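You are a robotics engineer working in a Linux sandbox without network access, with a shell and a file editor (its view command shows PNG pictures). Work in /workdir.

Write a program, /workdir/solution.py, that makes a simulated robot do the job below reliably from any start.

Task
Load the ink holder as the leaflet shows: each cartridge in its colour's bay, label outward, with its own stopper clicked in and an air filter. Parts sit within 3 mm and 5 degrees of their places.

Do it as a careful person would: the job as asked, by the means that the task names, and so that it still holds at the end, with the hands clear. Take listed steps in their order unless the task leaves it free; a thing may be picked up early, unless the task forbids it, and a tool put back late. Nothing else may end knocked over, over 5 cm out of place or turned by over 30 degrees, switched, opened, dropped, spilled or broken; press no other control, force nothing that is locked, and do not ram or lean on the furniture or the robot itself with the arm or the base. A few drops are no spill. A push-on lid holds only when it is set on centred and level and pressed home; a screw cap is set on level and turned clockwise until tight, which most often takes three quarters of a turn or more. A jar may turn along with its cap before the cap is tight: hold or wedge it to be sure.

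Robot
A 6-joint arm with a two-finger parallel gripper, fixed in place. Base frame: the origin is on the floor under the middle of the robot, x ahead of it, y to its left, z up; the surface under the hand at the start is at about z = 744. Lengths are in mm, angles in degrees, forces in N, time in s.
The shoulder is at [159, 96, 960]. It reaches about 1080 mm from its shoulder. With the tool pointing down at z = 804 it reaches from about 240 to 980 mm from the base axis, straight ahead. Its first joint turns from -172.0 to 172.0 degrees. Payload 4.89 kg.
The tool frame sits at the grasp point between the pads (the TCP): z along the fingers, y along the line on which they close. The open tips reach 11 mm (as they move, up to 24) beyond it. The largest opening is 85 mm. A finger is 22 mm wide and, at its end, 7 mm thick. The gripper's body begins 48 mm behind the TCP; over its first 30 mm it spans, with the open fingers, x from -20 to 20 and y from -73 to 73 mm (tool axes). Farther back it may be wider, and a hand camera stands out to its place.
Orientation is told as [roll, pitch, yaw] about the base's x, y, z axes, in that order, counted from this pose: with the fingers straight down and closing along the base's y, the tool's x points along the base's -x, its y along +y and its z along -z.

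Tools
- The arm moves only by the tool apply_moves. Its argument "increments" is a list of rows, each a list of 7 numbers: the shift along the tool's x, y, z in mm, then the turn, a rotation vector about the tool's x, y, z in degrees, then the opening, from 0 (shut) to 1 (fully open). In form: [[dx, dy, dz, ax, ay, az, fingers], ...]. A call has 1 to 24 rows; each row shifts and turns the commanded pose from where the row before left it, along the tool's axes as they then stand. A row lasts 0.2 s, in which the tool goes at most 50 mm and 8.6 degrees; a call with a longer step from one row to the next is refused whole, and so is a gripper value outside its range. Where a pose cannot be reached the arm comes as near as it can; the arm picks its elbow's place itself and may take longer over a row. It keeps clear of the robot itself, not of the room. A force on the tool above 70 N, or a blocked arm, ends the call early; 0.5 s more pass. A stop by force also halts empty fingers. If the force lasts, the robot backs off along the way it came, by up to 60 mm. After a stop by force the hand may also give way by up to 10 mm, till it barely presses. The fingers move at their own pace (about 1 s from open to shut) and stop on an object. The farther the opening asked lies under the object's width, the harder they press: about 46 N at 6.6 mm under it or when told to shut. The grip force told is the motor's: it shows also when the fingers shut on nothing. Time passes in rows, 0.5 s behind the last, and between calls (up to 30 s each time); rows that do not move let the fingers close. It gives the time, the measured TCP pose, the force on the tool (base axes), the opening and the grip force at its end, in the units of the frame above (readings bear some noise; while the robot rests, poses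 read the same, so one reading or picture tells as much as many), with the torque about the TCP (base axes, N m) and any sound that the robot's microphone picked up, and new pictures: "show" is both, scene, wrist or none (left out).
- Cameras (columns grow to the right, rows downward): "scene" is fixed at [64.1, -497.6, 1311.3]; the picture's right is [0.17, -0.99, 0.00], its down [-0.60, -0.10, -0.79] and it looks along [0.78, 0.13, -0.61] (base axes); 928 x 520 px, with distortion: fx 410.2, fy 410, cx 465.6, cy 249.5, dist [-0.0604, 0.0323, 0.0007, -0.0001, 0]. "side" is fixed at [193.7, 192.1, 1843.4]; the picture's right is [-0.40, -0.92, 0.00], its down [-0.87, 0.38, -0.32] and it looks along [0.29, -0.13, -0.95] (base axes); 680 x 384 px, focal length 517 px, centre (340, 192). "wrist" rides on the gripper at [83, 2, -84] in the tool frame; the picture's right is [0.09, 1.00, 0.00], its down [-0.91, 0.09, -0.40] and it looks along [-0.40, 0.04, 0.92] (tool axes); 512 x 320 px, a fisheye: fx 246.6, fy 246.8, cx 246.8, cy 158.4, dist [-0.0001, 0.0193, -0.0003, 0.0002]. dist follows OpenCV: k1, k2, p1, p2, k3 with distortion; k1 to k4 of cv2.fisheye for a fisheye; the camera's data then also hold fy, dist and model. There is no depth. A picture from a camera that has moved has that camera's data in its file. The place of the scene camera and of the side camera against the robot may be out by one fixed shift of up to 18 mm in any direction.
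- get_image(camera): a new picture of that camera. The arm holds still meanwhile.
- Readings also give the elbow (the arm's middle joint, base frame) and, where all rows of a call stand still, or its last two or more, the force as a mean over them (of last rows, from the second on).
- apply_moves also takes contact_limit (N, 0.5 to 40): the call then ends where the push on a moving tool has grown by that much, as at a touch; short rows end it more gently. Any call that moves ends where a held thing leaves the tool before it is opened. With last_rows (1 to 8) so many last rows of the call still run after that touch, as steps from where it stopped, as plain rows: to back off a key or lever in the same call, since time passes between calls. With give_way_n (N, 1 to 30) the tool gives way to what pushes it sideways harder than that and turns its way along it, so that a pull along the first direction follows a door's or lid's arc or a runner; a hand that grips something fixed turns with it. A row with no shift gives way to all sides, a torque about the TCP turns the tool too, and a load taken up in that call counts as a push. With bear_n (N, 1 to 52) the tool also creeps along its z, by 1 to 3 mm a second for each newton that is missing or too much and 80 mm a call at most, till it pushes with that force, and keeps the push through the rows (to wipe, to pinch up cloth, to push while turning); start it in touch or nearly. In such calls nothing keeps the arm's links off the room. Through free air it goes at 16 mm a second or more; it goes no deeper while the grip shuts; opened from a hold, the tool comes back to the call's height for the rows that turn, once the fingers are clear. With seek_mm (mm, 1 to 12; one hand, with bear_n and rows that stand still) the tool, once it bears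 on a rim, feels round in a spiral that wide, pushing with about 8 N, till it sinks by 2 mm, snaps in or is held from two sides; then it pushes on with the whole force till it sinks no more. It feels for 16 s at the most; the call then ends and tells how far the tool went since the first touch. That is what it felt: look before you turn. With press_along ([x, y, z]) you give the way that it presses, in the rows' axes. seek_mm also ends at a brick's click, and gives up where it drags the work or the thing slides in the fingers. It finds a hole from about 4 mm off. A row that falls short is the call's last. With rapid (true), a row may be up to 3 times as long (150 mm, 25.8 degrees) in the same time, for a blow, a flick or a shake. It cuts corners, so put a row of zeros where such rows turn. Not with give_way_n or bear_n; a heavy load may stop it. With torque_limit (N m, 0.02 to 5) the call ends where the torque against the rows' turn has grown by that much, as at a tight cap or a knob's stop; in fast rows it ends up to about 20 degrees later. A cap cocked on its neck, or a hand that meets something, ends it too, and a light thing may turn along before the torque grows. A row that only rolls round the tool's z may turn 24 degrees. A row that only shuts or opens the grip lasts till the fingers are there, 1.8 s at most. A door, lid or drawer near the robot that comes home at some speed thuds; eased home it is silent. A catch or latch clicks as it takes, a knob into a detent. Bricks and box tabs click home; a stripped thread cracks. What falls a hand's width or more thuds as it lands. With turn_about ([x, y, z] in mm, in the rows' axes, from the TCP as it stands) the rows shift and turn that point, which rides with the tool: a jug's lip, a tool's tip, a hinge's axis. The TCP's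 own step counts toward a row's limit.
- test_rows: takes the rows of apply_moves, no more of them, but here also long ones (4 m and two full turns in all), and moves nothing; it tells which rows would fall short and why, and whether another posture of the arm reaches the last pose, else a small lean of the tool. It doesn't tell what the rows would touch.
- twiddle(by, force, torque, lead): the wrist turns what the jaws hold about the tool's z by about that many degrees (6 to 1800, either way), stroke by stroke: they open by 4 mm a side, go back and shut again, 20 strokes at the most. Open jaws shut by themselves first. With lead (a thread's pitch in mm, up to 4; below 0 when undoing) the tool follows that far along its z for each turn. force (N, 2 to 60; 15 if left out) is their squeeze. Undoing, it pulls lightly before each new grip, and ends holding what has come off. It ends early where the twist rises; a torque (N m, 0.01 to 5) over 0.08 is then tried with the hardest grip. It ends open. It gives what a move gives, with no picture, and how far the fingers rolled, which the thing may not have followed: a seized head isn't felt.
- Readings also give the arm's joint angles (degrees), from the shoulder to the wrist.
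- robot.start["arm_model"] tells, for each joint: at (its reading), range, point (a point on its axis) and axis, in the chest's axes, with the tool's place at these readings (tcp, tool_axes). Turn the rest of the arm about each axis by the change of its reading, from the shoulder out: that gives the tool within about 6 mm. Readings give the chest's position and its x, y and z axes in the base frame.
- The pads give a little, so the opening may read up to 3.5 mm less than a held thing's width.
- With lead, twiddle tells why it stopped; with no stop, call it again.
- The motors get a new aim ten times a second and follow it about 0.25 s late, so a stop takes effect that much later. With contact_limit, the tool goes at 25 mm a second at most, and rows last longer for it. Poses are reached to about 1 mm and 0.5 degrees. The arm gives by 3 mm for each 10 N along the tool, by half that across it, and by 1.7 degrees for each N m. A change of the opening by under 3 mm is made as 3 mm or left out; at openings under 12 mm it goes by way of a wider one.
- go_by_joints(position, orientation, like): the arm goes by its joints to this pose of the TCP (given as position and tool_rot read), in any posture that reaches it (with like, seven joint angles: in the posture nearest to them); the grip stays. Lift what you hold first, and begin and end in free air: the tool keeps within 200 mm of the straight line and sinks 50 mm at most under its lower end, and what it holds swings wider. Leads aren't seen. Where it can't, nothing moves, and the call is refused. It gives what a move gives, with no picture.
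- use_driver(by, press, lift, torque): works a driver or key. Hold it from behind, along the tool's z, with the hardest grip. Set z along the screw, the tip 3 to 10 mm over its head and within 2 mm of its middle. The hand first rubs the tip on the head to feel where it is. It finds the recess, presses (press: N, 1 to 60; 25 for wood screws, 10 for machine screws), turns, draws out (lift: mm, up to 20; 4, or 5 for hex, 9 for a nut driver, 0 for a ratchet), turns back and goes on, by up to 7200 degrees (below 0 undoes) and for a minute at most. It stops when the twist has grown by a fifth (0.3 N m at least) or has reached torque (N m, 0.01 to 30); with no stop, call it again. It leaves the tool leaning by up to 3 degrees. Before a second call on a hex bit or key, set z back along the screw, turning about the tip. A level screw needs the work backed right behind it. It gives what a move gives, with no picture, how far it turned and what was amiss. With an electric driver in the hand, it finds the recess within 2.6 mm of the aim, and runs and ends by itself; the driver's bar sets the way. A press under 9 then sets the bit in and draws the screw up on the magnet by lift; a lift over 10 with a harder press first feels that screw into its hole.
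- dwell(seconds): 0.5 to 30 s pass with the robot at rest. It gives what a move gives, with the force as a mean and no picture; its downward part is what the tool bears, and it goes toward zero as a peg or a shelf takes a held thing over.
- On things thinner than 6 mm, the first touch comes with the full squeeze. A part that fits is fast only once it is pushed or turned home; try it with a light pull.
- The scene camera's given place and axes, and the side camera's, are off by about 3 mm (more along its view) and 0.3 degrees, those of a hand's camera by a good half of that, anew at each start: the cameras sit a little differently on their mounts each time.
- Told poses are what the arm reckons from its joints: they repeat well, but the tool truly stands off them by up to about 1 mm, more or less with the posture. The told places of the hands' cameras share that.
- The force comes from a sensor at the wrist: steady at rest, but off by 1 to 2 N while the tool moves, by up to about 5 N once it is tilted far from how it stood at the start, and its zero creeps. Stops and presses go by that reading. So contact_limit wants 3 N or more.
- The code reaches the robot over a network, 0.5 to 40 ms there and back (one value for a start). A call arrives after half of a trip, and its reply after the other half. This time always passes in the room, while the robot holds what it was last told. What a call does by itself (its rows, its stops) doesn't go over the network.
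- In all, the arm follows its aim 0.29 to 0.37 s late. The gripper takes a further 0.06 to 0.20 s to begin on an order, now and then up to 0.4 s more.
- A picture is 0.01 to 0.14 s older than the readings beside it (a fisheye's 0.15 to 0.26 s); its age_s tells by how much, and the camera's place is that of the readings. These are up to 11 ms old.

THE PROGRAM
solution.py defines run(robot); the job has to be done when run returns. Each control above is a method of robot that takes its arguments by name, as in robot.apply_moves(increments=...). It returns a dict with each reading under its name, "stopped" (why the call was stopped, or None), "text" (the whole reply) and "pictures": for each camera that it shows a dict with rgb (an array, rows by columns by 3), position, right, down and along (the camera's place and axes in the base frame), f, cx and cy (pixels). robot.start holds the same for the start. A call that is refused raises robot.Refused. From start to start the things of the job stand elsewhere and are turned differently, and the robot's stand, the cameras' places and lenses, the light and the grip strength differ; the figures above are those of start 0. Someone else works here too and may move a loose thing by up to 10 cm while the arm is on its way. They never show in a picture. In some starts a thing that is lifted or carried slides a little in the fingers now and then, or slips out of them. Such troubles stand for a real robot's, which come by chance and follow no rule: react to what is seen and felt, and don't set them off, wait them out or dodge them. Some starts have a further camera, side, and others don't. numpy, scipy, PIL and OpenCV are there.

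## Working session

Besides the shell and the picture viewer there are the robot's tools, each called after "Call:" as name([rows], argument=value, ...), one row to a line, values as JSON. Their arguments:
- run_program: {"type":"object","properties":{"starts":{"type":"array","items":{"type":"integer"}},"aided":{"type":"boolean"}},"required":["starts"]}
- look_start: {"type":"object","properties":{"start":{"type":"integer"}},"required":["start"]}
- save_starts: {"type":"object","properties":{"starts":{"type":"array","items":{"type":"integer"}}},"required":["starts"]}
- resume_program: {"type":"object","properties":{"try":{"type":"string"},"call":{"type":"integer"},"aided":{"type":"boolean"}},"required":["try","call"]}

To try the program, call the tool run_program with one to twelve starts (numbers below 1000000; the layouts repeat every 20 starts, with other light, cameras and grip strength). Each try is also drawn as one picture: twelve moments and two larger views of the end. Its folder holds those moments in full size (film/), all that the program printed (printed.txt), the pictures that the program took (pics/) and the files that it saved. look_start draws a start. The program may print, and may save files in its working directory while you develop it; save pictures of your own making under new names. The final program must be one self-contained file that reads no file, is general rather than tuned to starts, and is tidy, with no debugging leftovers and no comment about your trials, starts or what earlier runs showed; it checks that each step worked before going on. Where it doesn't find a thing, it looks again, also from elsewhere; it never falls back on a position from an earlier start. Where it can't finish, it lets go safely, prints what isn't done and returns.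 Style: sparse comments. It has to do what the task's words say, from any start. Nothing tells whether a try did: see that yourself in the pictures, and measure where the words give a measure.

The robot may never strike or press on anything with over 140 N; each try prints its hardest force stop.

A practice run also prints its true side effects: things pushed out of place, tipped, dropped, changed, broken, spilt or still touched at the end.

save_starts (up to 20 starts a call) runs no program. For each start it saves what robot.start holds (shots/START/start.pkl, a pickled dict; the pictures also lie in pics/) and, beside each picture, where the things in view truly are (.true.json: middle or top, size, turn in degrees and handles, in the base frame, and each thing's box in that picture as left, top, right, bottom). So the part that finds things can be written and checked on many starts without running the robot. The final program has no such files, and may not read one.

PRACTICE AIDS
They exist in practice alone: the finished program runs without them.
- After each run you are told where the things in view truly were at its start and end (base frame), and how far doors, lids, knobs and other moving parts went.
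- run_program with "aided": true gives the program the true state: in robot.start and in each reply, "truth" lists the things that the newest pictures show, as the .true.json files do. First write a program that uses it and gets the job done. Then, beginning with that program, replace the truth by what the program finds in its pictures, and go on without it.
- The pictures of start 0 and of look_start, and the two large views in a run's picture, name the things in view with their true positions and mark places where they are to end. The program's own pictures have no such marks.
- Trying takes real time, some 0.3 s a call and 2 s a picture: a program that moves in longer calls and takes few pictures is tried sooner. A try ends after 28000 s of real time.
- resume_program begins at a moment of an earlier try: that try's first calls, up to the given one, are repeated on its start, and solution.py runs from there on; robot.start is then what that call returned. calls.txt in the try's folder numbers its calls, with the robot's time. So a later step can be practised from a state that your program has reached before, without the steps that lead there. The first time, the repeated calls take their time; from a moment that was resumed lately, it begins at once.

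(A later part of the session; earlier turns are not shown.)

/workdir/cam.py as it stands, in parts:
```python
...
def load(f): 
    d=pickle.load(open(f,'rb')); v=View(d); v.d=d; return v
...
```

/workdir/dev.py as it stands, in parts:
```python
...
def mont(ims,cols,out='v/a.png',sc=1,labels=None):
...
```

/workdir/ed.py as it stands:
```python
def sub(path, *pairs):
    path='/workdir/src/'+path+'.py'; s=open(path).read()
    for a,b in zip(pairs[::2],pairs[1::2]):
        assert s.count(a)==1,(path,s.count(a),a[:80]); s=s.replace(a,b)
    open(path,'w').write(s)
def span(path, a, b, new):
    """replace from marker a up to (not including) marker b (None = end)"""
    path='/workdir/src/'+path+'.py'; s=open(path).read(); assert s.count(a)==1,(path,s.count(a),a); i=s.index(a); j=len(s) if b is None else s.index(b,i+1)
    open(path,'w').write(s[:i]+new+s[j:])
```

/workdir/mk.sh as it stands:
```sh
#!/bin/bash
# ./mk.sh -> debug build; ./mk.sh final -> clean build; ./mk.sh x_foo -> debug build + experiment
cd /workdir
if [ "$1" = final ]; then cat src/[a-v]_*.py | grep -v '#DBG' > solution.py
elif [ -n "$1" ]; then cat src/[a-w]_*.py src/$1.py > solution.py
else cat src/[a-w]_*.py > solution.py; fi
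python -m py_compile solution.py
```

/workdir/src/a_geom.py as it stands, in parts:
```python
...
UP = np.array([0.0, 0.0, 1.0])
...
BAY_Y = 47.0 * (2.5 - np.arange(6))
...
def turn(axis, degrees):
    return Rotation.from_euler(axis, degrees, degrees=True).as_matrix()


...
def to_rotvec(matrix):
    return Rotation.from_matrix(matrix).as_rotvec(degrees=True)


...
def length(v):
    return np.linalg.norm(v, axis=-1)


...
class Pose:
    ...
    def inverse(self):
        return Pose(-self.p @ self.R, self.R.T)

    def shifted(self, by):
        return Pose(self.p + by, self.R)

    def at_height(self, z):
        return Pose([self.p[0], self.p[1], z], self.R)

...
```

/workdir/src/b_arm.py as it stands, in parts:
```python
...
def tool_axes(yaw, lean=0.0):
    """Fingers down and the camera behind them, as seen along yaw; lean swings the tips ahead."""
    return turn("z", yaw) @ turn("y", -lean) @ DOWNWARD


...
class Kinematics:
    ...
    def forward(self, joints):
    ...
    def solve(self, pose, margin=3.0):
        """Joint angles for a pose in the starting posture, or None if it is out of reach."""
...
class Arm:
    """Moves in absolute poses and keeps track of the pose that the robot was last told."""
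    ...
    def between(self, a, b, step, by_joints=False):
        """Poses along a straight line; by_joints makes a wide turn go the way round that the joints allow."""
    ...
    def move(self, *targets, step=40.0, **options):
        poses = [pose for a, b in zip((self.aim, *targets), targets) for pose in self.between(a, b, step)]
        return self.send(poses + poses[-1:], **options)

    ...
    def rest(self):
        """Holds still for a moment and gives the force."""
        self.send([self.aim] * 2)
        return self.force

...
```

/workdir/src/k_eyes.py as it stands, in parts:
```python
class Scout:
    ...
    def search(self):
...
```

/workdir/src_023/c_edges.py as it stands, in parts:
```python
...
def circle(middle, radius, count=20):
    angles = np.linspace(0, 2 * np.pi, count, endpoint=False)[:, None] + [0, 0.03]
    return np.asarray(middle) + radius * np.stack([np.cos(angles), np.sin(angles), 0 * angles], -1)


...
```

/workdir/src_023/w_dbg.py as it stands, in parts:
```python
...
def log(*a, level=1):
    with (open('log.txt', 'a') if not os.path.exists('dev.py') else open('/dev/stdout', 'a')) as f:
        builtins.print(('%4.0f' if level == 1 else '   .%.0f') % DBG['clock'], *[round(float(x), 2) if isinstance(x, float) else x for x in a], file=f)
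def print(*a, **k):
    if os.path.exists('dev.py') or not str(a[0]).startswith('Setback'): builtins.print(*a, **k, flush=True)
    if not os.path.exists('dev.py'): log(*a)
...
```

```bash
cd /workdir && head -3 runs/024_start300/calls.txt | cut -c1-250; awk '{for(i=1;i<=4;i++) if ($i ~ /^[0-9.]+s?$/ && i>1) {t=$i+0; break}; if ((t>1995 && t<2030)||(t>2088&&t<2108)||(t>4476&&t<4520)) print}' runs/024_start300/calls.txt | cut -c1-220 | head -60
```

```text
1 3.2 s apply_moves
2 4.3 s apply_moves
3 7.2 s apply_moves
947 1996.1 s apply_moves
948 1998.2 s apply_moves
949 1999.0 s apply_moves
950 1999.8 s apply_moves
951 2000.9 s apply_moves
952 2006.3 s apply_moves
953 2011.8 s apply_moves
954 2017.2 s apply_moves
955 2018.0 s apply_moves
956 2018.8 s apply_moves
957 2019.7 s apply_moves
958 2020.5 s apply_moves
959 2021.3 s apply_moves
960 2022.1 s apply_moves
961 2026.5 s apply_moves
962 2028.2 s apply_moves
963 2029.8 s apply_moves
993 2093.1 s apply_moves
994 2098.5 s apply_moves
995 2100.5 s apply_moves
996 2101.5 s apply_moves
997 2103.0 s apply_moves
998 2104.0 s apply_moves
999 2106.2 s apply_moves
2036 4476.9 s apply_moves
2037 4479.5 s apply_moves
2038 4480.4 s apply_moves
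2039 4481.2 s apply_moves
2040 4482.0 s apply_moves
2041 4487.4 s apply_moves
2042 4488.3 s apply_moves
2043 4489.1 s apply_moves
2044 4489.9 s apply_moves
2045 4490.7 s apply_moves
2046 4491.6 s apply_moves
2047 4492.4 s apply_moves
2048 4493.2 s apply_moves
2049 4494.8 s apply_moves
2050 4495.6 s apply_moves
2051 4497.9 s apply_moves
2052 4499.1 s apply_moves
2053 4499.9 s apply_moves
2054 4500.9 s apply_moves
2055 4502.4 s apply_moves
2056 4503.2 s apply_moves
2057 4504.2 s apply_moves
2058 4506.1 s apply_moves
2059 4506.9 s apply_moves
2060 4507.9 s apply_moves
2061 4510.0 s apply_moves
2062 4510.8 s apply_moves
2063 4511.8 s apply_moves
2064 4513.9 s apply_moves
2065 4516.9 s apply_moves
```

```bash
cd /workdir && python - <<'EOF'
import pickle
s=pickle.load(open('shots/0/start.pkl','rb'))
for k,v in s['arm_model'].items(): print(k,v)
print([k for k in s])
EOF
for d in runs/02[34]_start*; do echo -n "$(basename $d) $(grep -a holder $d/log.txt | head -1 | sed 's/.*\[/[/') "; grep -a -B30 "DONE stopper" $d/log.txt | awk '/take stopper/{l=$8} /plug left/{y=$NF} /DONE stopper/{printf "%s:%s/%d ", substr($4,1,1), l, y}'; echo; done
```

```text
at [-45.99, -13.91, 0.0, 108.13, 94.21, 90.07, -46.01]
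range [[-170.0, 170.0], [-95.0, 112.0], [0.0, 0.0], [2.0, 164.0], [-66.0, 273.0], [-170.0, 170.0], [-175.0, 175.0]]
point [[60.0, 0.0, 0.0], [159.2, 95.9, 0.0], [159.2, 95.9, 0.0], [-6.0, 78.4, 412.5], [265.7, -202.8, 383.7], [357.0, -114.5, 383.7], [426.4, -186.5, 283.7]]
axis [[0.0, 0.0, 1.0], [0.7192, 0.6948, 0.0], [0.0, 0.0, 0.0], [0.7192, 0.6948, 0.0], [-0.7192, -0.6948, 0.0], [-0.6948, 0.7192, 0.0002], [-0.0011, -0.0007, -1.0]]
slides [False, False, False, False, False, False, False]
tcp [426.2, -186.6, 141.6]
tool_axes [[-1.0, -0.0004, 0.0011], [-0.0004, 1.0, -0.0007], [-0.0011, -0.0007, -1.0]]
['stopped', 'text', 'clock', 'position', 'tool_rot', 'contact_force', 'moment', 'gripper_width', 'grip_force', 'joint angles', 'elbow', 'chest position', 'chest axes', 'pictures', 'arm_model']
023_start236 [617.7 -20.5 733.4] c:-72/145 m:-72/145 y:72/0 o:-72/180 g:-72/180 b:72/0 
023_start240 [562.  -91.5 744.5] 
023_start241 [732.8 180.8 741.3] b:-72/145 c:72/0 m:-72/145 y:-72/145 o:-72/145 g:-72/145 
023_start242 [617.  -25.9 738.1] b:-72/145 c:72/0 m:-72/145 y:-72/180 o:-72/180 g:-72/180 
023_start247 [683.8 -11.3 741.7] b:72/0 m:-72/145 y:-72/180 o:72/0 g:-72/180 c:-72/145 
023_start248 [ 661.6 -173.   739.6] b:-72/180 c:-72/180 m:-72/180 y:-72/180 o:-72/180 g:72/0 
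023_start250 [648.5 104.9 736.3] b:72/0 c:-72/145 m:-72/145 y:-72/145 o:-72/145 g:-72/180 
023_start251 [ 713.  -136.   730.2] b:-72/145 c:-72/145 m:-72/145 y:-72/-145 o:72/0 g:-72/180 
023_start252 [733.5  48.6 749.4] b:-72/145 c:-72/145 m:72/0 y:-72/145 o:72/0 g:-72/-145 
023_start253 [744.3  83.9 731.4] b:-72/145 c:-72/145 m:-72/145 y:-72/145 o:-72/145 g:-72/-145 
023_start255 [718.6 -40.  730.1] b:-72/145 c:-72/145 m:-72/145 y:-72/145 o:72/0 g:-72/180 
023_start256 [617.8 -20.5 733.8] b:72/0 c:-72/145 m:-72/145 y:72/0 o:-72/180 g:-72/180 
024_start240 [562.1 -91.5 744.4] b:-72/145 m:-72/-145 c:-72/145 
024_start300 [561.8 -90.8 744.2] b:-72/145 c:-72/145 m:-72/-145 
024_start303 [616.2 -27.9 734.3] b:-72/145 c:-72/145 m:-72/180 y:-72/180 g:72/0 o:72/0 
024_start304 [690.5 -91.7 745. ] b:72/0 c:-72/145 m:72/0 y:-72/180 o:72/0 g:72/0 
024_start305 [659.3  15.9 739.6] b:-72/145 c:72/0 m:-72/145 y:-72/145 o:-72/180 g:-72/180 
024_start306 [613.3 121.8 739.9] b:72/0 c:72/0 m:-72/145 y:-72/145 o:-72/145 g:72/0 
024_start308 [ 662.6 -171.5  739.9] b:-72/180 c:-72/180 m:-72/180 y:-72/180 o:-72/180 g:72/0 
024_start309 [741.4  13.9 731.3] b:72/0 c:72/0 m:-72/145 y:-72/-145 o:-72/180 g:72/0 
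024_start314 [ 751.6 -107.2  735.4] b:-72/145 c:-72/145 m:-72/-145 y:-72/180 o:72/0 g:72/0 
024_start317 [569.5  55.9 734.5] b:-72/145 c:-72/145 m:72/0 y:-72/145 o:-72/145 g:-72/-145 
024_start318 [717.1 -83.7 749.9] b:-72/145 c:72/0 m:-72/-145 y:-72/180 o:-72/180 g:-72/180 
024_start319 [653.4  15.1 741.4] b:-72/145 c:-72/145 m:-72/145 y:-72/145 o:-72/145 g:-72/180 
```

```bash
cd /workdir && cat > src/x_reach.py <<'EOF'


def rows_to(arm, poses):
    rows, aim = [], arm.aim
    for p in poses:
        s = aim.inverse() @ p
        rows.append([float(v) for v in (*s.p, *to_rotvec(s.R), 0.17)]); aim = p
    return rows

def run(robot):
    arm = Arm(robot)
    shown = 0
    for hx, hy in ((562, -91), (600, -91), (540, -91)):
        H = Pose([hx, hy, 744.2], turn('z', -3.6))
        for y in BAY_Y[[1, 3, 4, 5]]:
            for lean, yaw in ((-72, 180), (-72, 145), (-72, -145), (-72, 130), (-72, -130), (72, 0), (72, -35), (72, 35)):
                R = tool_axes(yaw, lean)
                T = H @ Pose(np.array([-8.5, y, 115]) - R @ [0, 0, 21.3], R)
                j = arm.kinematics.solve(T)
                if j is None: continue
                far = Pose([700, T.p[1], 950], T.R)
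                way = arm.between(arm.aim, far, 40, by_joints=True)
                way = way[::max(1, len(way) // 12 + 1)] + [far, T.shifted(40 * UP), T]
                r = robot.test_rows(increments=rows_to(arm, way))
                P = arm.kinematics.forward(j)[1]
                if shown < 1: log(list(r), r['text']); shown += 1
                log(hx, y, lean, yaw, j, 'fore', P[3], 'wr', P[4], r['text'][:330].replace('\n', '|'))
EOF
./mk.sh x_reach
```

```text
(no output)
```

Call:
resume_program(try="024_start300", call=1)

```text
start 300: the program crashed; ended at 3 s after 0 calls; force stops 0; side effects: none; picture: runs/025_start300/film.png
truly, at the start (base frame, mm): black ink cartridge middle [398.0, -54.0, 792.0], turned -179.0 degrees; air filter middle [590.0, -17.0, 772.0], turned -105.0 degrees; cyan ink cartridge middle [553.0, 124.0, 792.0], turned 72.0 degrees; air filter middle [367.0, -329.0, 760.0], turned -72.0 degrees; magenta ink cartridge middle [605.0, 357.0, 792.0], turned 160.0 degrees; air filter middle [345.0, -273.0, 760.0], turned -126.0 degrees; yellow ink cartridge middle [704.0, 160.0, 792.0], turned -150.0 degrees; air filter middle [643.0, -577.0, 760.0], turned 111.0 degrees; orange ink cartridge middle [502.0, 260.0, 792.0], turned -115.0 degrees; air filter middle [432.0, -208.0, 760.0], turned -125.0 degrees; grey ink cartridge middle [568.0, 283.0, 792.0], turned -11.0 degrees; air filter middle [722.0, -156.0, 754.0], turned 80.0 degrees; black stopper middle [456.0, -105.0, 752.0], turned 102.0 degrees; cyan stopper middle [418.0, -383.0, 752.0], turned -139.0 degrees; magenta stopper middle [686.0, -232.0, 752.0], turned 10.0 degrees; yellow stopper middle [487.0, -23.0, 752.0], turned -61.0 degrees
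truly, at the end (base frame, mm): black ink cartridge middle [398.0, -54.0, 792.0], turned -179.0 degrees; air filter middle [590.0, -17.0, 772.0], turned -105.0 degrees; cyan ink cartridge middle [553.0, 124.0, 792.0], turned 72.0 degrees; air filter middle [367.0, -329.0, 760.0], turned -72.0 degrees; magenta ink cartridge middle [605.0, 357.0, 792.0], turned 160.0 degrees; air filter middle [345.0, -273.0, 760.0], turned -126.0 degrees; yellow ink cartridge middle [704.0, 160.0, 792.0], turned -150.0 degrees; air filter middle [643.0, -577.0, 760.0], turned 111.0 degrees; orange ink cartridge middle [502.0, 260.0, 792.0], turned -115.0 degrees; air filter middle [432.0, -208.0, 760.0], turned -125.0 degrees; grey ink cartridge middle [568.0, 283.0, 792.0], turned -11.0 degrees; air filter middle [722.0, -156.0, 754.0], turned 80.0 degrees; black stopper middle [456.0, -105.0, 752.0], turned 102.0 degrees; cyan stopper middle [418.0, -383.0, 752.0], turned -139.0 degrees; magenta stopper middle [686.0, -232.0, 752.0], turned 10.0 degrees; yellow stopper middle [487.0, -23.0, 752.0], turned -61.0 degrees
Traceback (most recent call last):
  File "solution.py", line 1987, in run
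    arm = Arm(robot)
  File "solution.py", line 258, in __init__
    picture = robot.start["pictures"]["wrist"]
              ~~~~~~~~~~~~~~~~~~~~~~~^^^^^^^^^
KeyError: 'wrist'
```

```bash
cd /workdir && python - <<'EOF'
from ed import *
sub('x_reach','''    arm = Arm(robot)
''','''    robot.start["pictures"] = robot.get_image(camera="wrist")["pictures"]
    arm = Arm(robot)
''')
EOF
./mk.sh x_reach
```

```text
(no output)
```

Call:
resume_program(try="024_start300", call=1, aided=true)

```text
start 300: the program ran to its end; ended at 7 s after 79 calls; force stops 0; side effects: none; picture: runs/026_start300/film.png
truly, at the start (base frame, mm): black ink cartridge middle [398.0, -54.0, 792.0], turned -179.0 degrees; air filter middle [590.0, -17.0, 772.0], turned -105.0 degrees; cyan ink cartridge middle [553.0, 124.0, 792.0], turned 72.0 degrees; air filter middle [367.0, -329.0, 760.0], turned -72.0 degrees; magenta ink cartridge middle [605.0, 357.0, 792.0], turned 160.0 degrees; air filter middle [345.0, -273.0, 760.0], turned -126.0 degrees; yellow ink cartridge middle [704.0, 160.0, 792.0], turned -150.0 degrees; air filter middle [643.0, -577.0, 760.0], turned 111.0 degrees; orange ink cartridge middle [502.0, 260.0, 792.0], turned -115.0 degrees; air filter middle [432.0, -208.0, 760.0], turned -125.0 degrees; grey ink cartridge middle [568.0, 283.0, 792.0], turned -11.0 degrees; air filter middle [722.0, -156.0, 754.0], turned 80.0 degrees; black stopper middle [456.0, -105.0, 752.0], turned 102.0 degrees; cyan stopper middle [418.0, -383.0, 752.0], turned -139.0 degrees; magenta stopper middle [686.0, -232.0, 752.0], turned 10.0 degrees; yellow stopper middle [487.0, -23.0, 752.0], turned -61.0 degrees
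truly, at the end (base frame, mm): black ink cartridge middle [398.0, -54.0, 792.0], turned -179.0 degrees; air filter middle [590.0, -17.0, 772.0], turned -105.0 degrees; cyan ink cartridge middle [553.0, 124.0, 792.0], turned 72.0 degrees; air filter middle [367.0, -329.0, 760.0], turned -72.0 degrees; magenta ink cartridge middle [605.0, 357.0, 792.0], turned 160.0 degrees; air filter middle [345.0, -273.0, 760.0], turned -126.0 degrees; yellow ink cartridge middle [704.0, 160.0, 792.0], turned -150.0 degrees; air filter middle [643.0, -577.0, 760.0], turned 111.0 degrees; orange ink cartridge middle [502.0, 260.0, 792.0], turned -115.0 degrees; air filter middle [432.0, -208.0, 760.0], turned -125.0 degrees; grey ink cartridge middle [568.0, 283.0, 792.0], turned -11.0 degrees; air filter middle [722.0, -156.0, 754.0], turned 80.0 degrees; black stopper middle [456.0, -105.0, 752.0], turned 102.0 degrees; cyan stopper middle [418.0, -383.0, 752.0], turned -139.0 degrees; magenta stopper middle [686.0, -232.0, 752.0], turned 10.0 degrees; yellow stopper middle [487.0, -23.0, 752.0], turned -61.0 degrees
```

```bash
cd /workdir && head -c 900 runs/026_start300/log.txt; echo; echo ....; grep -a " 562 " runs/026_start300/log.txt | sed 's/  */ /g' | cut -c1-290 | head -32
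```

```text
   3 ['stopped', 'text', 'every row is in reach', 'truth', 'pictures'] every row is in reach
   3 562 70.5 -72 145 [   0.4   49.5  139.1  255.9  126.8 -165.9] fore [324.5   8.9 848.3] wr [323.6 136.  848.2] every row is in reach
   3 562 70.5 -72 -145 [-52.5  37.6 151.5 207.1  19.  109. ] fore [ 185.4 -152.3  909.6] wr [286.2 -75.  909.6] every row is in reach
   3 562 70.5 -72 130 [   7.5   47.1  132.5  235.6  146.4 -150.7] fore [370.6  48.3 857.6] wr [353.9 174.2 857.6] every row is in reach
   3 562 70.5 -72 -130 [-52.3  20.9 141.9 137.9  19.9  63.7] fore [ 229.1 -207.4  982.7] wr [ 329.6 -129.7  982.7] every row is in reach
   3 562 70.5 72 -35 [  0.4  49.5 139.1 255.9 126.8  14. ] fore [324.4   8.8 848.4] wr [323.6 135.9 848.4] every row is in reach
   3 562 70.5 72 35 [-52.5  37.6 151.5 207.1  19.  -71. ] fore [ 185.5 -152.4  909.7] wr [286.3 -75.1 909.7] every row is in reach
   3
....
 3 562 70.5 -72 145 [ 0.4 49.5 139.1 255.9 126.8 -165.9] fore [324.5 8.9 848.3] wr [323.6 136. 848.2] every row is in reach
 3 562 70.5 -72 -145 [-52.5 37.6 151.5 207.1 19. 109. ] fore [ 185.4 -152.3 909.6] wr [286.2 -75. 909.6] every row is in reach
 3 562 70.5 -72 130 [ 7.5 47.1 132.5 235.6 146.4 -150.7] fore [370.6 48.3 857.6] wr [353.9 174.2 857.6] every row is in reach
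 3 562 70.5 -72 -130 [-52.3 20.9 141.9 137.9 19.9 63.7] fore [ 229.1 -207.4 982.7] wr [ 329.6 -129.7 982.7] every row is in reach
 3 562 70.5 72 -35 [ 0.4 49.5 139.1 255.9 126.8 14. ] fore [324.4 8.8 848.4] wr [323.6 135.9 848.4] every row is in reach
 3 562 70.5 72 35 [-52.5 37.6 151.5 207.1 19. -71. ] fore [ 185.5 -152.4 909.7] wr [286.3 -75.1 909.7] every row is in reach
 3 562 -23.5 -72 180 [-52.9 54.7 150.5 268.8 43.8 160.2] fore [ 173.8 -139.1 851. ] wr [275.1 -62.5 851. ] would fall short: row 12 (row 12: the arm would meet the robot's body; short by 17.0 mm and 0.0 degrees; no clear posture reaches the last pose from here; it does with the tool turned
 3 562 -23.5 -72 -145 [-62.5 24.6 145.1 157.8 18.4 77.6] fore [ 180.2 -216.2 961.1] wr [ 292.9 -157.5 961.1] every row is in reach
 3 562 -23.5 -72 130 [ -7.9 48.7 136.1 249.9 132.9 -162.4] fore [344.2 -32.3 849.8] wr [361.6 93.6 849.8] every row is in reach
 3 562 -23.5 -72 -130 [-60.7 21.8 130.6 110.2 24.6 45.1] fore [ 232.1 -292.8 1007.7] wr [ 342.9 -230.6 1007.7] every row is in reach
 3 562 -23.5 72 0 [-52.9 54.7 150.5 268.7 43.8 -19.8] fore [ 173.8 -139.2 851.1] wr [275.1 -62.6 851.1] would fall short: row 13 (row 13: the arm would meet the robot's body; short by 17.0 mm and 0.0 degrees; no clear posture reaches the last pose from here; it does with the tool turned by
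 3 562 -23.5 72 -35 [-18.5 51.2 143. 265.1 109.1 6.5] fore [285. -67.8 846.1] wr [325.2 52.7 846.1] every row is in reach
 3 562 -23.5 72 35 [ -62.5 24.5 145. 157.8 18.4 -102.4] fore [ 180.3 -216.3 961.2] wr [ 293. -157.6 961.2] every row is in reach
 3 562 -70.5 -72 180 [-59.9 52.3 148.8 260.8 37.7 155.2] fore [ 163.8 -165.1 854.4] wr [ 273.7 -101.3 854.4] would fall short: row 12 (row 12: the arm would meet the robot's body; short by 16.0 mm and 0.0 degrees; no clear posture reaches the last pose from here; it does with the tool turn
 3 562 -70.5 -72 -145 [-66.1 23. 139.3 140.3 19.5 66.8] fore [ 181.5 -257.9 978. ] wr [ 297.7 -206.4 978. ] every row is in reach
 3 562 -70.5 -72 130 [ -16.2 49.3 137.2 254.2 125.3 -166.7] fore [328.7 -70.6 848. ] wr [364.1 51.4 847.9] every row is in reach
 3 562 -70.5 -72 -130 [-64. 24.1 124.4 101.6 26.9 39.8] fore [ 232.2 -336.7 1013.6] wr [ 346.3 -280.8 1013.7] every row is in reach
 3 562 -70.5 72 0 [-59.9 52.2 148.8 260.7 37.7 -24.8] fore [ 163.9 -165.2 854.6] wr [ 273.7 -101.4 854.5] would fall short: row 13 (row 13: the arm would meet the robot's body; short by 16.0 mm and 0.0 degrees; no clear posture reaches the last pose from here; it does with the tool turned 
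 3 562 -70.5 72 -35 [-28.1 51.6 143.7 267. 100. 3.3] fore [ 265.8 -101.9 845.7] wr [325.6 10.2 845.6] every row is in reach
 3 562 -70.5 72 35 [ -66.1 22.9 139.3 140.3 19.5 -113.1] fore [ 181.6 -257.9 978.1] wr [ 297.8 -206.5 978.1] every row is in reach
 3 562 -117.5 -72 180 [-65.2 49.7 146.2 251.5 33.2 150.3] fore [ 157.1 -194. 858. ] wr [ 272.4 -140.7 857.9] would fall short: row 13 (row 13: the arm would meet the robot's body; short by 12.0 mm and 0.0 degrees; no clear posture reaches the last pose from here; it does with the tool turn
 3 562 -117.5 -72 -145 [-69.1 23.6 133. 127.3 20.8 59. ] fore [ 182.5 -302. 989.5] wr [ 301.2 -256.7 989.6] every row is in reach
 3 562 -117.5 -72 130 [ -24.4 49.5 137.5 256.7 117.6 -170.2] fore [ 313.2 -107.3 846.8] wr [365.7 8.4 846.8] every row is in reach
 3 562 -117.5 -72 -130 [-66.7 27. 118. 94.7 29. 35.9] fore [ 231.4 -380.8 1017.6] wr [ 348.1 -330.5 1017.6] every row is in reach
 3 562 -117.5 72 0 [-65.2 49.6 146.2 251.5 33.2 -29.8] fore [ 157.1 -194.1 858.1] wr [ 272.5 -140.8 858. ] would fall short: row 13 (row 13: the arm would meet the robot's body; short by 12.0 mm and 0.0 degrees; no clear posture reaches the last pose from here; it does with the tool turned
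 3 562 -117.5 72 -35 [-37.1 51.6 143.4 266.9 91.5 0.5] fore [ 249.1 -134.2 845.5] wr [325.7 -32.8 845.5] every row is in reach
 3 562 -117.5 72 35 [ -69.1 23.6 133. 127.3 20.8 -121. ] fore [ 182.6 -302.1 989.6] wr [ 301.3 -256.8 989.7] every row is in reach
```

```bash
cd /workdir; python - <<'EOF'
from ed import *
span('x_reach','    shown = 0',None,'''    rng = np.random.default_rng(0); out = []
    def test(T):
        far = Pose([700, T.p[1], 1000], T.R)
        way = arm.between(arm.aim, far, 40, by_joints=True)
        return way[::max(1, len(way) // 12 + 1)] + [far, T.at_height(1000), T]
    while len(out) < 1100:
        if len(out) % 2:
            lean = rng.choice([-1, 1]) * rng.uniform(55, 74); R = tool_axes(rng.uniform(-70, 70) + 180 * (lean < 0), lean); p = [rng.uniform(400, 580), rng.uniform(-400, 300), rng.uniform(840, 900)]
        else:
            R = tool_axes(rng.uniform(-180, 180), rng.uniform(-55, 55)); p = [rng.uniform(300, 520), rng.uniform(-450, 450), rng.uniform(755, 860)]
        T = Pose(p, R); j = arm.kinematics.solve(T)
        if j is None or arm.kinematics.forward(j)[1][3][2] < 825: continue
        way = test(T)
        try: r = robot.test_rows(increments=rows_to(arm, way))
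        except robot.Refused as e: continue
        out.append((T.p, T.R, j, len(way), r['text']))
    pickle.dump(out, open('scan.pkl', 'wb'))
    H = Pose([562, -91, 744.2], turn('z', -3.6)); R = tool_axes(180, -72)
    T = H @ Pose(np.array([-8.5, -70.5, 115]) - R @ [0, 0, 21.3], R)
    arm.move(*arm.between(arm.aim, T.at_height(1050).shifted([60, 0, 0]), 40, by_joints=True)); log(arm.reply['text'])
    arm.move(T.shifted(40 * UP)); arm.move(T, step=4.5); log({k: v for k, v in arm.reply.items() if k not in ('truth', 'pictures')})
    arm.rest(); log(arm.reply['text']); arm.move(arm.aim.shifted(50 * UP)); log(arm.reply['text'])
''')
EOF
./mk.sh x_reach
```

```text
(no output)
```

Call:
resume_program(try="024_start300", call=1, aided=true)

```text
start 300: the program ran to its end; ended at 59 s after 1107 calls; force stops 0; side effects: none; picture: runs/027_start300/film.png
truly, at the start (base frame, mm): black ink cartridge middle [398.0, -54.0, 792.0], turned -179.0 degrees; air filter middle [590.0, -17.0, 772.0], turned -105.0 degrees; cyan ink cartridge middle [553.0, 124.0, 792.0], turned 72.0 degrees; air filter middle [367.0, -329.0, 760.0], turned -72.0 degrees; magenta ink cartridge middle [605.0, 357.0, 792.0], turned 160.0 degrees; air filter middle [345.0, -273.0, 760.0], turned -126.0 degrees; yellow ink cartridge middle [704.0, 160.0, 792.0], turned -150.0 degrees; air filter middle [643.0, -577.0, 760.0], turned 111.0 degrees; orange ink cartridge middle [502.0, 260.0, 792.0], turned -115.0 degrees; air filter middle [432.0, -208.0, 760.0], turned -125.0 degrees; grey ink cartridge middle [568.0, 283.0, 792.0], turned -11.0 degrees; air filter middle [722.0, -156.0, 754.0], turned 80.0 degrees; black stopper middle [456.0, -105.0,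 752.0], turned 102.0 degrees; cyan stopper middle [418.0, -383.0, 752.0], turned -139.0 degrees; magenta stopper middle [686.0, -232.0, 752.0], turned 10.0 degrees; yellow stopper middle [487.0, -23.0, 752.0], turned -61.0 degrees
truly, at the end (base frame, mm): black ink cartridge middle [398.0, -54.0, 792.0], turned -179.0 degrees; air filter middle [590.0, -17.0, 772.0], turned -105.0 degrees; cyan ink cartridge middle [553.0, 124.0, 792.0], turned 72.0 degrees; air filter middle [367.0, -329.0, 760.0], turned -72.0 degrees; magenta ink cartridge middle [605.0, 357.0, 792.0], turned 160.0 degrees; air filter middle [345.0, -273.0, 760.0], turned -126.0 degrees; yellow ink cartridge middle [704.0, 160.0, 792.0], turned -150.0 degrees; air filter middle [643.0, -577.0, 760.0], turned 111.0 degrees; orange ink cartridge middle [502.0, 260.0, 792.0], turned -115.0 degrees; air filter middle [432.0, -208.0, 760.0], turned -125.0 degrees; grey ink cartridge middle [568.0, 283.0, 792.0], turned -11.0 degrees; air filter middle [722.0, -156.0, 754.0], turned 80.0 degrees; black stopper middle [456.0, -105.0, 752.0], turned 102.0 degrees; cyan stopper middle [418.0, -383.0, 752.0], turned -139.0 degrees; magenta stopper middle [686.0, -232.0, 752.0], turned 10.0 degrees; yellow stopper middle [487.0, -23.0, 752.0], turned -61.0 degrees
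```

```bash
cd /workdir && grep -a "{" runs/027_start300/log.txt | cut -c1-1300; grep -ac "short" runs/027_start300/log.txt; python - <<'EOF'
from dev import *
import re,collections
K=Kinematics(pickle.load(open('shots/0/start.pkl','rb')),Pose())
S=pickle.load(open('runs/027_start300/scan.pkl','rb')); C=collections.Counter()
im=np.full((450,900,3),255,np.uint8)
for p,R,j,n,t in S:
    m=re.search(r'\(row (\d+): ([^;]*);',t); key='ok' if not m else (m.group(2),'last' if int(m.group(1))==n else 'before')
    C[key]+=1; P=K.forward(j)[1]
    if key=='ok' or key[1]=='last':
        f=P[3]; col=(0,160,0) if key=='ok' else (255,0,0) if 'body' in key[0] else (0,0,255)
        if f[2]<875: cv2.circle(im,(int(225-f[1]/2),int(420-f[0])),2,col,-1)
        if abs(f[1])<230: cv2.circle(im,(int(470+f[0]),int(440-(f[2]-800))),2,col,-1)
        if key!='ok' and (f[2]>872 or 'body' not in key[0]): print(p,j,f,t[20:120])
print(C); mont([im],1)
EOF
```

```text
  57 {'stopped': None, 'text': "clock: 56.8\nposition: [529.1, -159.0, 881.4]\ntool_rot: [0.1, 71.9, 176.4]\ncontact_force: [0.1, -1.4, -0.5]\nmoment: [0.08, -0.01, 0.31]\ngripper_width: 85.1\ngrip_force: 0.0\njoint angles: [-59.7, 48.3, 0.0, 149.9, 257.9, 38.0, 155.2]\nelbow: [226.0, -269.8, 1242.9]\nout of reach, approached as far as the arm can: row 7 (row 7: the arm would meet the robot's body; short by 4.0 mm and 0.0 degrees)\njoints allow a turn about the tool's z of: [20.0, -330.0]\nchest position: [-0.2, 0.0, 960.1]\nchest axes: [[1.0, 0.0, 0.0], [0.0, 1.0, 0.0], [0.0, 0.0, 1.0]]", 'clock': 56.8, 'position': [529.1, -159.0, 881.4], 'tool_rot': [0.1, 71.9, 176.4], 'contact_force': [0.1, -1.4, -0.5], 'moment': [0.08, -0.01, 0.31], 'gripper_width': 85.1, 'grip_force': 0.0, 'joint angles': [-59.7, 48.3, 0.0, 149.9, 257.9, 38.0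, 155.2], 'elbow': [226.0, -269.8, 1242.9], 'out of reach, approached as far as the arm can': "row 7 (row 7: the arm would meet the robot's body; short by 4.0 mm and 0.0 degrees)", "joints allow a turn about the tool's z of": [20.0, -330.0], 'chest position': [-0.2, 0.0, 960.1], 'chest axes': [[1.0, 0.0, 0.0], [0.0, 1.0, 0.0], [0.0, 0.0, 1.0]]}
1
[332.   -84.14 850.55] [ -85.53  -30.85  160.16  108.15   57.29 -125.6 ] [  73.57  -84.58 1076.38] w 10 (row 10: the arm would meet the robot's body; short by 104.0 mm and 0.0 degrees; no clear postu
[ 470.65 -172.03  783.33] [-65.53  51.26 156.27 239.31  45.86 -48.33] [ 128.54 -133.82  878.16] w 10 (row 10: the arm would meet the robot's body; short by 104.0 mm and 0.0 degrees; no clear postu
[516.29  27.94 844.42] [-47.24  48.83 156.33 233.85  24.64 -58.93] [ 169.08 -107.7   884.79] w 13 (row 13: the arm would meet the robot's body; short by 5.0 mm and 0.0 degrees; no clear posture
[505.39 113.02 871.2 ] [-30.04  48.65 157.49 257.62  39.49 148.45] [190.03 -67.14 888.68] w 11 (row 11: the arm would meet the robot's body; short by 7.0 mm and 0.0 degrees; no clear posture
[ 369.57 -110.96  806.89] [ -24.46   20.07  159.26  202.49  116.16 -134.14] [199.72 -55.88 967.03] w 10 (row 10: the arm would meet the robot's body; short by 17.0 mm and 0.0 degrees; no clear postur
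[408.23 166.66 894.45] [ 18.82  35.7  160.37 254.19 111.52  12.85] [189.59  51.64 928.27] w 11 (row 11: the arm would meet the robot's body; short by 54.0 mm and 0.0 degrees; no clear postur
[ 419.96 -250.    828.74] [-73.2   33.84 159.5  229.04  55.12 141.49] [ 108.89 -137.9   931.39] w 12 (row 12: the arm would meet the robot's body; short by 72.0 mm and 0.0 degrees; another posture
[ 475.02 -153.58  842.44] [-73.06  51.53 159.49 238.71  25.59 120.2 ] [ 104.7  -122.91  888.29] w 12 (row 12: the arm would meet the robot's body; short by 147.0 mm and 0.0 degrees; no clear postu
[466.43 -52.7  887.94] [-68.62   4.44 160.88 145.94  21.44  69.31] [ 114.64 -120.55 1004.33] w 11 (row 11: the arm would meet the robot's body; short by 34.0 mm and 0.0 degrees; no clear postur
[433.97 226.46 849.21] [-20.01  34.4  160.93 215.63  31.38 113.44] [190.51 -40.07 932.43] w 13 (row 13: the arm would meet the robot's body; short by 87.0 mm and 0.0 degrees; no clear postur
[ 430.58 -233.45  876.8 ] [-83.07  16.41 159.36 189.58  31.77 -73.87] [  84.87 -147.02  976.56] w 11 (row 11: the arm would meet the robot's body; short by 14.0 mm and 0.0 degrees; no clear postur
[364.95 -75.23 793.1 ] [ -22.81   17.01  160.39  196.38  110.56 -134.4 ] [193.59 -48.59 974.62] w 10 (row 10: the arm would meet the robot's body; short by 34.0 mm and 0.0 degrees; no clear postur
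[ 455.62 -125.84  774.6 ] [-54.59  52.79 160.05 248.92  61.48 -33.23] [138.54 -98.46 887.47] w 9 (row 9: the arm would meet the robot's body; short by 156.0 mm and 0.0 degrees; no clear posture
[ 409.38 -125.37  848.36] [-46.37  -0.7  159.55 185.05  82.31 -15.22] [ 158.98  -93.74 1019.17] w 9 (row 9: the arm would meet the robot's body; short by 6.0 mm and 0.0 degrees; no clear posture r
[505.08 -95.94 876.05] [-50.45  46.22 158.54 261.38  52.27 -21.95] [ 156.14 -105.48  897.91] w 12 (row 12: the arm would meet the robot's body; short by 76.0 mm and 0.0 degrees; no clear postur
[463.61 110.29 892.89] [ -44.98    7.5   160.47  149.55   18.64 -109.35] [161.91 -92.   997.79] w 9 (row 9: the arm would meet the robot's body; short by 31.0 mm and 0.0 degrees; no clear posture 
[505.1  -26.21 890.53] [   6.76   41.87  137.78  231.09  151.38 -145.03] [343.13  40.67 884.33] w 14 (row 14: the arm would meet the robot's body; short by 24.0 mm and 0.0 degrees; no clear postur
[410.31 -29.86 848.3 ] [ -74.32   -3.05  160.38  120.72   36.2  -132.62] [ 101.41 -121.81 1022.52] w 13 (row 13: the arm would meet the robot's body; short by 12.0 mm and 0.0 degrees; no clear postur
[423.1  144.75 841.49] [ -40.04   10.38  159.72  145.47   29.6  -117.79] [174.64 -87.22 991.7 ] w 9 (row 9: the arm would meet the robot's body; short by 21.0 mm and 0.0 degrees; no clear posture 
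[ 481.25 -166.34  876.27] [-71.04  31.95 159.04 218.67  29.62 -58.89] [ 115.32 -139.68  935.62] w 12 (row 12: the arm would meet the robot's body; short by 54.0 mm and 0.0 degrees; another posture
[307.48 192.08 788.21] [ 26.4   15.65 160.35 193.59 107.36  43.26] [183.96  69.43 978.01] w 10 (row 10: the arm would meet the robot's body; short by 28.0 mm and 0.0 degrees; no clear postur
[476.92 188.53 853.2 ] [ -8.56  47.45 156.85 260.2   61.81 -17.73] [210.94 -15.61 889.97] w 12 (row 12: the arm would meet the robot's body; short by 3.0 mm and 0.0 degrees; no clear posture
[ 472.14 -153.15  881.26] [-47.7   41.1  159.74 260.16  73.74  -9.43] [159.23 -98.71 913.73] w 12 (row 12: the arm would meet the robot's body; short by 75.0 mm and 0.0 degrees; no clear postur
[ 309.62 -267.91  833.28] [-98.88  -2.64 159.69 154.8   50.47  86.48] [  46.28 -132.73 1023.39] w 12 (row 12: the arm would meet the robot's body; short by 8.0 mm and 0.0 degrees; no clear posture
[399.9   69.66 857.84] [   5.44   11.16  160.31  204.45  113.6  -148.34] [199.    20.33 989.12] w 13 (row 13: the arm would meet the robot's body; short by 28.0 mm and 0.0 degrees; no clear postur
[ 452.05 -139.74  869.34] [ -80.03   13.2   159.2   147.55   19.59 -116.17] [  92.6  -145.39  985.01] w 13 (row 13: the arm would meet the robot's body; short by 12.0 mm and 0.0 degrees; no clear postur
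[305.41 -49.13 797.13] [-46.57 -12.66 160.28 144.74  87.53  40.59] [ 145.29  -79.95 1043.43] w 14 (row 14: the arm would meet the robot's body; short by 15.0 mm and 0.0 degrees; no clear postur
[ 439.69 -229.01  862.25] [-69.3   38.26 160.71 246.06  54.55 151.69] [ 114.43 -124.43  922.82] w 12 (row 12: the arm would meet the robot's body; short by 106.0 mm and 0.0 degrees; another postur
[412.87 113.04 848.87] [-45.06  -1.26 160.52 137.43  36.09  63.64] [ 156.34  -86.69 1018.12] w 12 (row 12: the arm would meet the robot's body; short by 22.0 mm and 0.0 degrees; no clear postur
[484.74 142.27 877.23] [-32.84  43.   160.2  237.84  26.9  -52.23] [177.41 -67.48 910.34] w 14 (row 14: the arm would meet the robot's body; short by 119.0 mm and 0.0 degrees; no clear postu
[360.63 187.32 760.14] [-10.5   18.55 159.67 182.05  64.31 -81.22] [206.04 -19.92 970.91] w 13 (row 13: the arm would meet the robot's body; short by 9.0 mm and 0.0 degrees; no clear posture
[411.62  -2.52 884.68] [  8.75  48.67 154.13 260.82 141.77  26.12] [224.04  32.39 879.12] w 9 (row 9: the arm would meet the robot's body; short by 17.0 mm and 0.0 degrees; no clear posture 
Counter({'ok': 975, ("the arm would meet the robot's body", 'before'): 46, ("the arm would meet the robot's body", 'last'): 38, ('joint 3 at its end (1 is at the shoulder)', 'before'): 24, ('joint 6 at its end (1 is at the shoulder)', 'before'): 17})
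```

View /workdir/v/a.png

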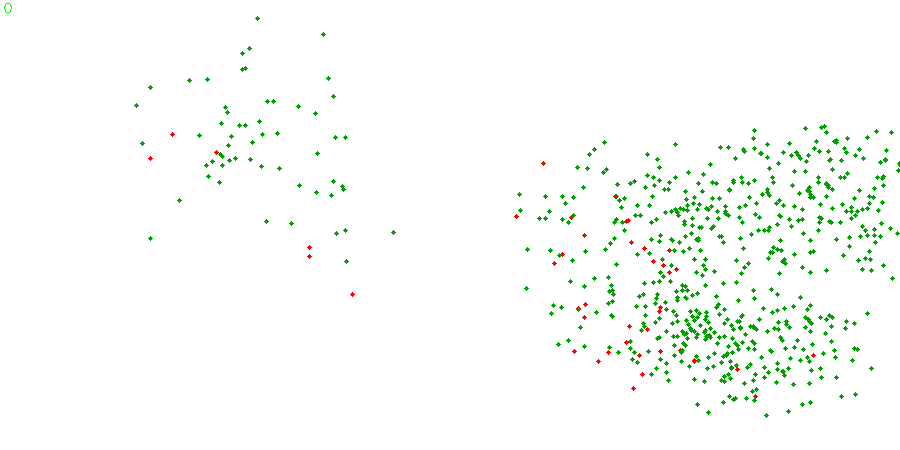

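```bash
cd /workdir && python - <<'EOF'
from dev import *
import re,collections
K=Kinematics(pickle.load(open('shots/0/start.pkl','rb')),Pose())
S=pickle.load(open('runs/027_start300/scan.pkl','rb'))
D=[]
for p,R,j,n,t in S:
    m=re.search(r'\(row (\d+): ([^;]*);',t)
    if not m or int(m.group(1))==n: D.append((j,not m))
    if not m or int(m.group(1))>=n-1:
        j2=K.solve(Pose([p[0],p[1],1000],R))
        if j2 is not None and (not m or 'body' in m.group(2)): D.append((j2,not m or int(m.group(1))==n))
for l in open('runs/026_start300/log.txt'):
    m=re.search(r'\[([^\]]*)\] fore',l)
    if m and ('every row' in l or 'body' in l): D.append((np.array(m.group(1).split(),float),'every row' in l))
im=np.full((620,520,3),255,np.uint8)
px=lambda r,z:(int((r-120)*3),int(400-z*1.5))
for r in range(140,300,20): cv2.line(im,px(r,-140),px(r,260),(220,220,220)); cv2.putText(im,str(r),px(r,-140),0,.4,(0,0,0))
for z in range(-120,260,40): cv2.line(im,px(120,z),px(300,z),(220,220,220)); cv2.putText(im,str(z),px(120,z),0,.4,(0,0,0))
for j,ok in D:
    P=K.forward(j)[1]; f=P[3]-P[0]; r=length(f[:2])
    cv2.circle(im,px(r,f[2]),2,(0,160,0) if ok else (255,0,0),-1)
    if not ok and (r>200 or (f[2]>-50 and j[2]<158)): print(j,round(r),round(f[2]))
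print('largest wrist2 that was fine',np.sort([j[4] for j,ok in D if ok])[-8:])
mont([im],1)
EOF
```

```text
[  34.72   19.82  121.82  173.88  148.93 -126.36] 387 92
[  41.98    9.1   129.39  155.09  150.41 -108.91] 327 126
[  30.4    -0.32  143.53  163.73  152.14 -112.94] 232 111
[   2.75   47.3   148.13  248.42  152.53 -146.22] 208 -90
[  48.59    8.25  130.81  154.42  151.64 -107.33] 318 124
[-58.52  48.83 148.48 233.02  54.86 141.32] 203 -95
[  39.2    23.83  123.21  183.98  155.62 -129.54] 385 60
[   6.76   41.87  137.78  231.09  151.38 -145.03] 286 -76
[ 45.43  11.23 136.32 180.05 150.82  53.89] 293 86
[  38.54    4.89  137.36  163.8   150.72 -114.35] 276 113
[ 38.39  16.37 130.68 183.31 149.97  49.74] 333 79
[ 30.83   5.89 146.1  173.85 160.84  67.  ] 228 77
[ 38.61   5.   142.26 167.93 156.93  67.71] 249 94
[ 10.63   3.48 138.5  167.45 147.27  60.49] 267 115
[ 22.06  11.96 137.47 181.93 153.31  54.52] 288 78
[ 18.76  16.5  140.34 198.42 156.14  45.87] 275 47
[  35.05   45.1   142.28  243.6   149.67 -150.  ] 251 -89
[  29.68   21.92  128.98  191.35  155.49 -133.13] 349 52
[ 20.19   0.7  138.   158.21 147.18  67.14] 264 130
[-77.08  53.41 138.01 250.98  35.47 154.43] 264 -131
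[  32.33   19.88  136.82  203.18  154.43 -139.41] 300 40
[ 23.4   51.1  140.93 251.66 145.82  25.86] 249 -117
[ 26.31  20.67 130.87 189.31 157.25  49.96] 337 53
[ 14.43   7.03 128.61 150.94 146.85  71.91] 326 141
[-65.2  49.7 146.2 251.5  33.2 150.3] 217 -102
[-65.2  49.6 146.2 251.5  33.2 -29.8] 217 -102
[-58.6  48.7 140.4 249.6  38.8 156.2] 257 -107
[-58.6  48.7 140.4 249.5  38.8 -23.8] 257 -107
largest wrist2 that was fine [150.72 150.73 151.37 151.94 151.95 152.52 155.32 155.32]
```

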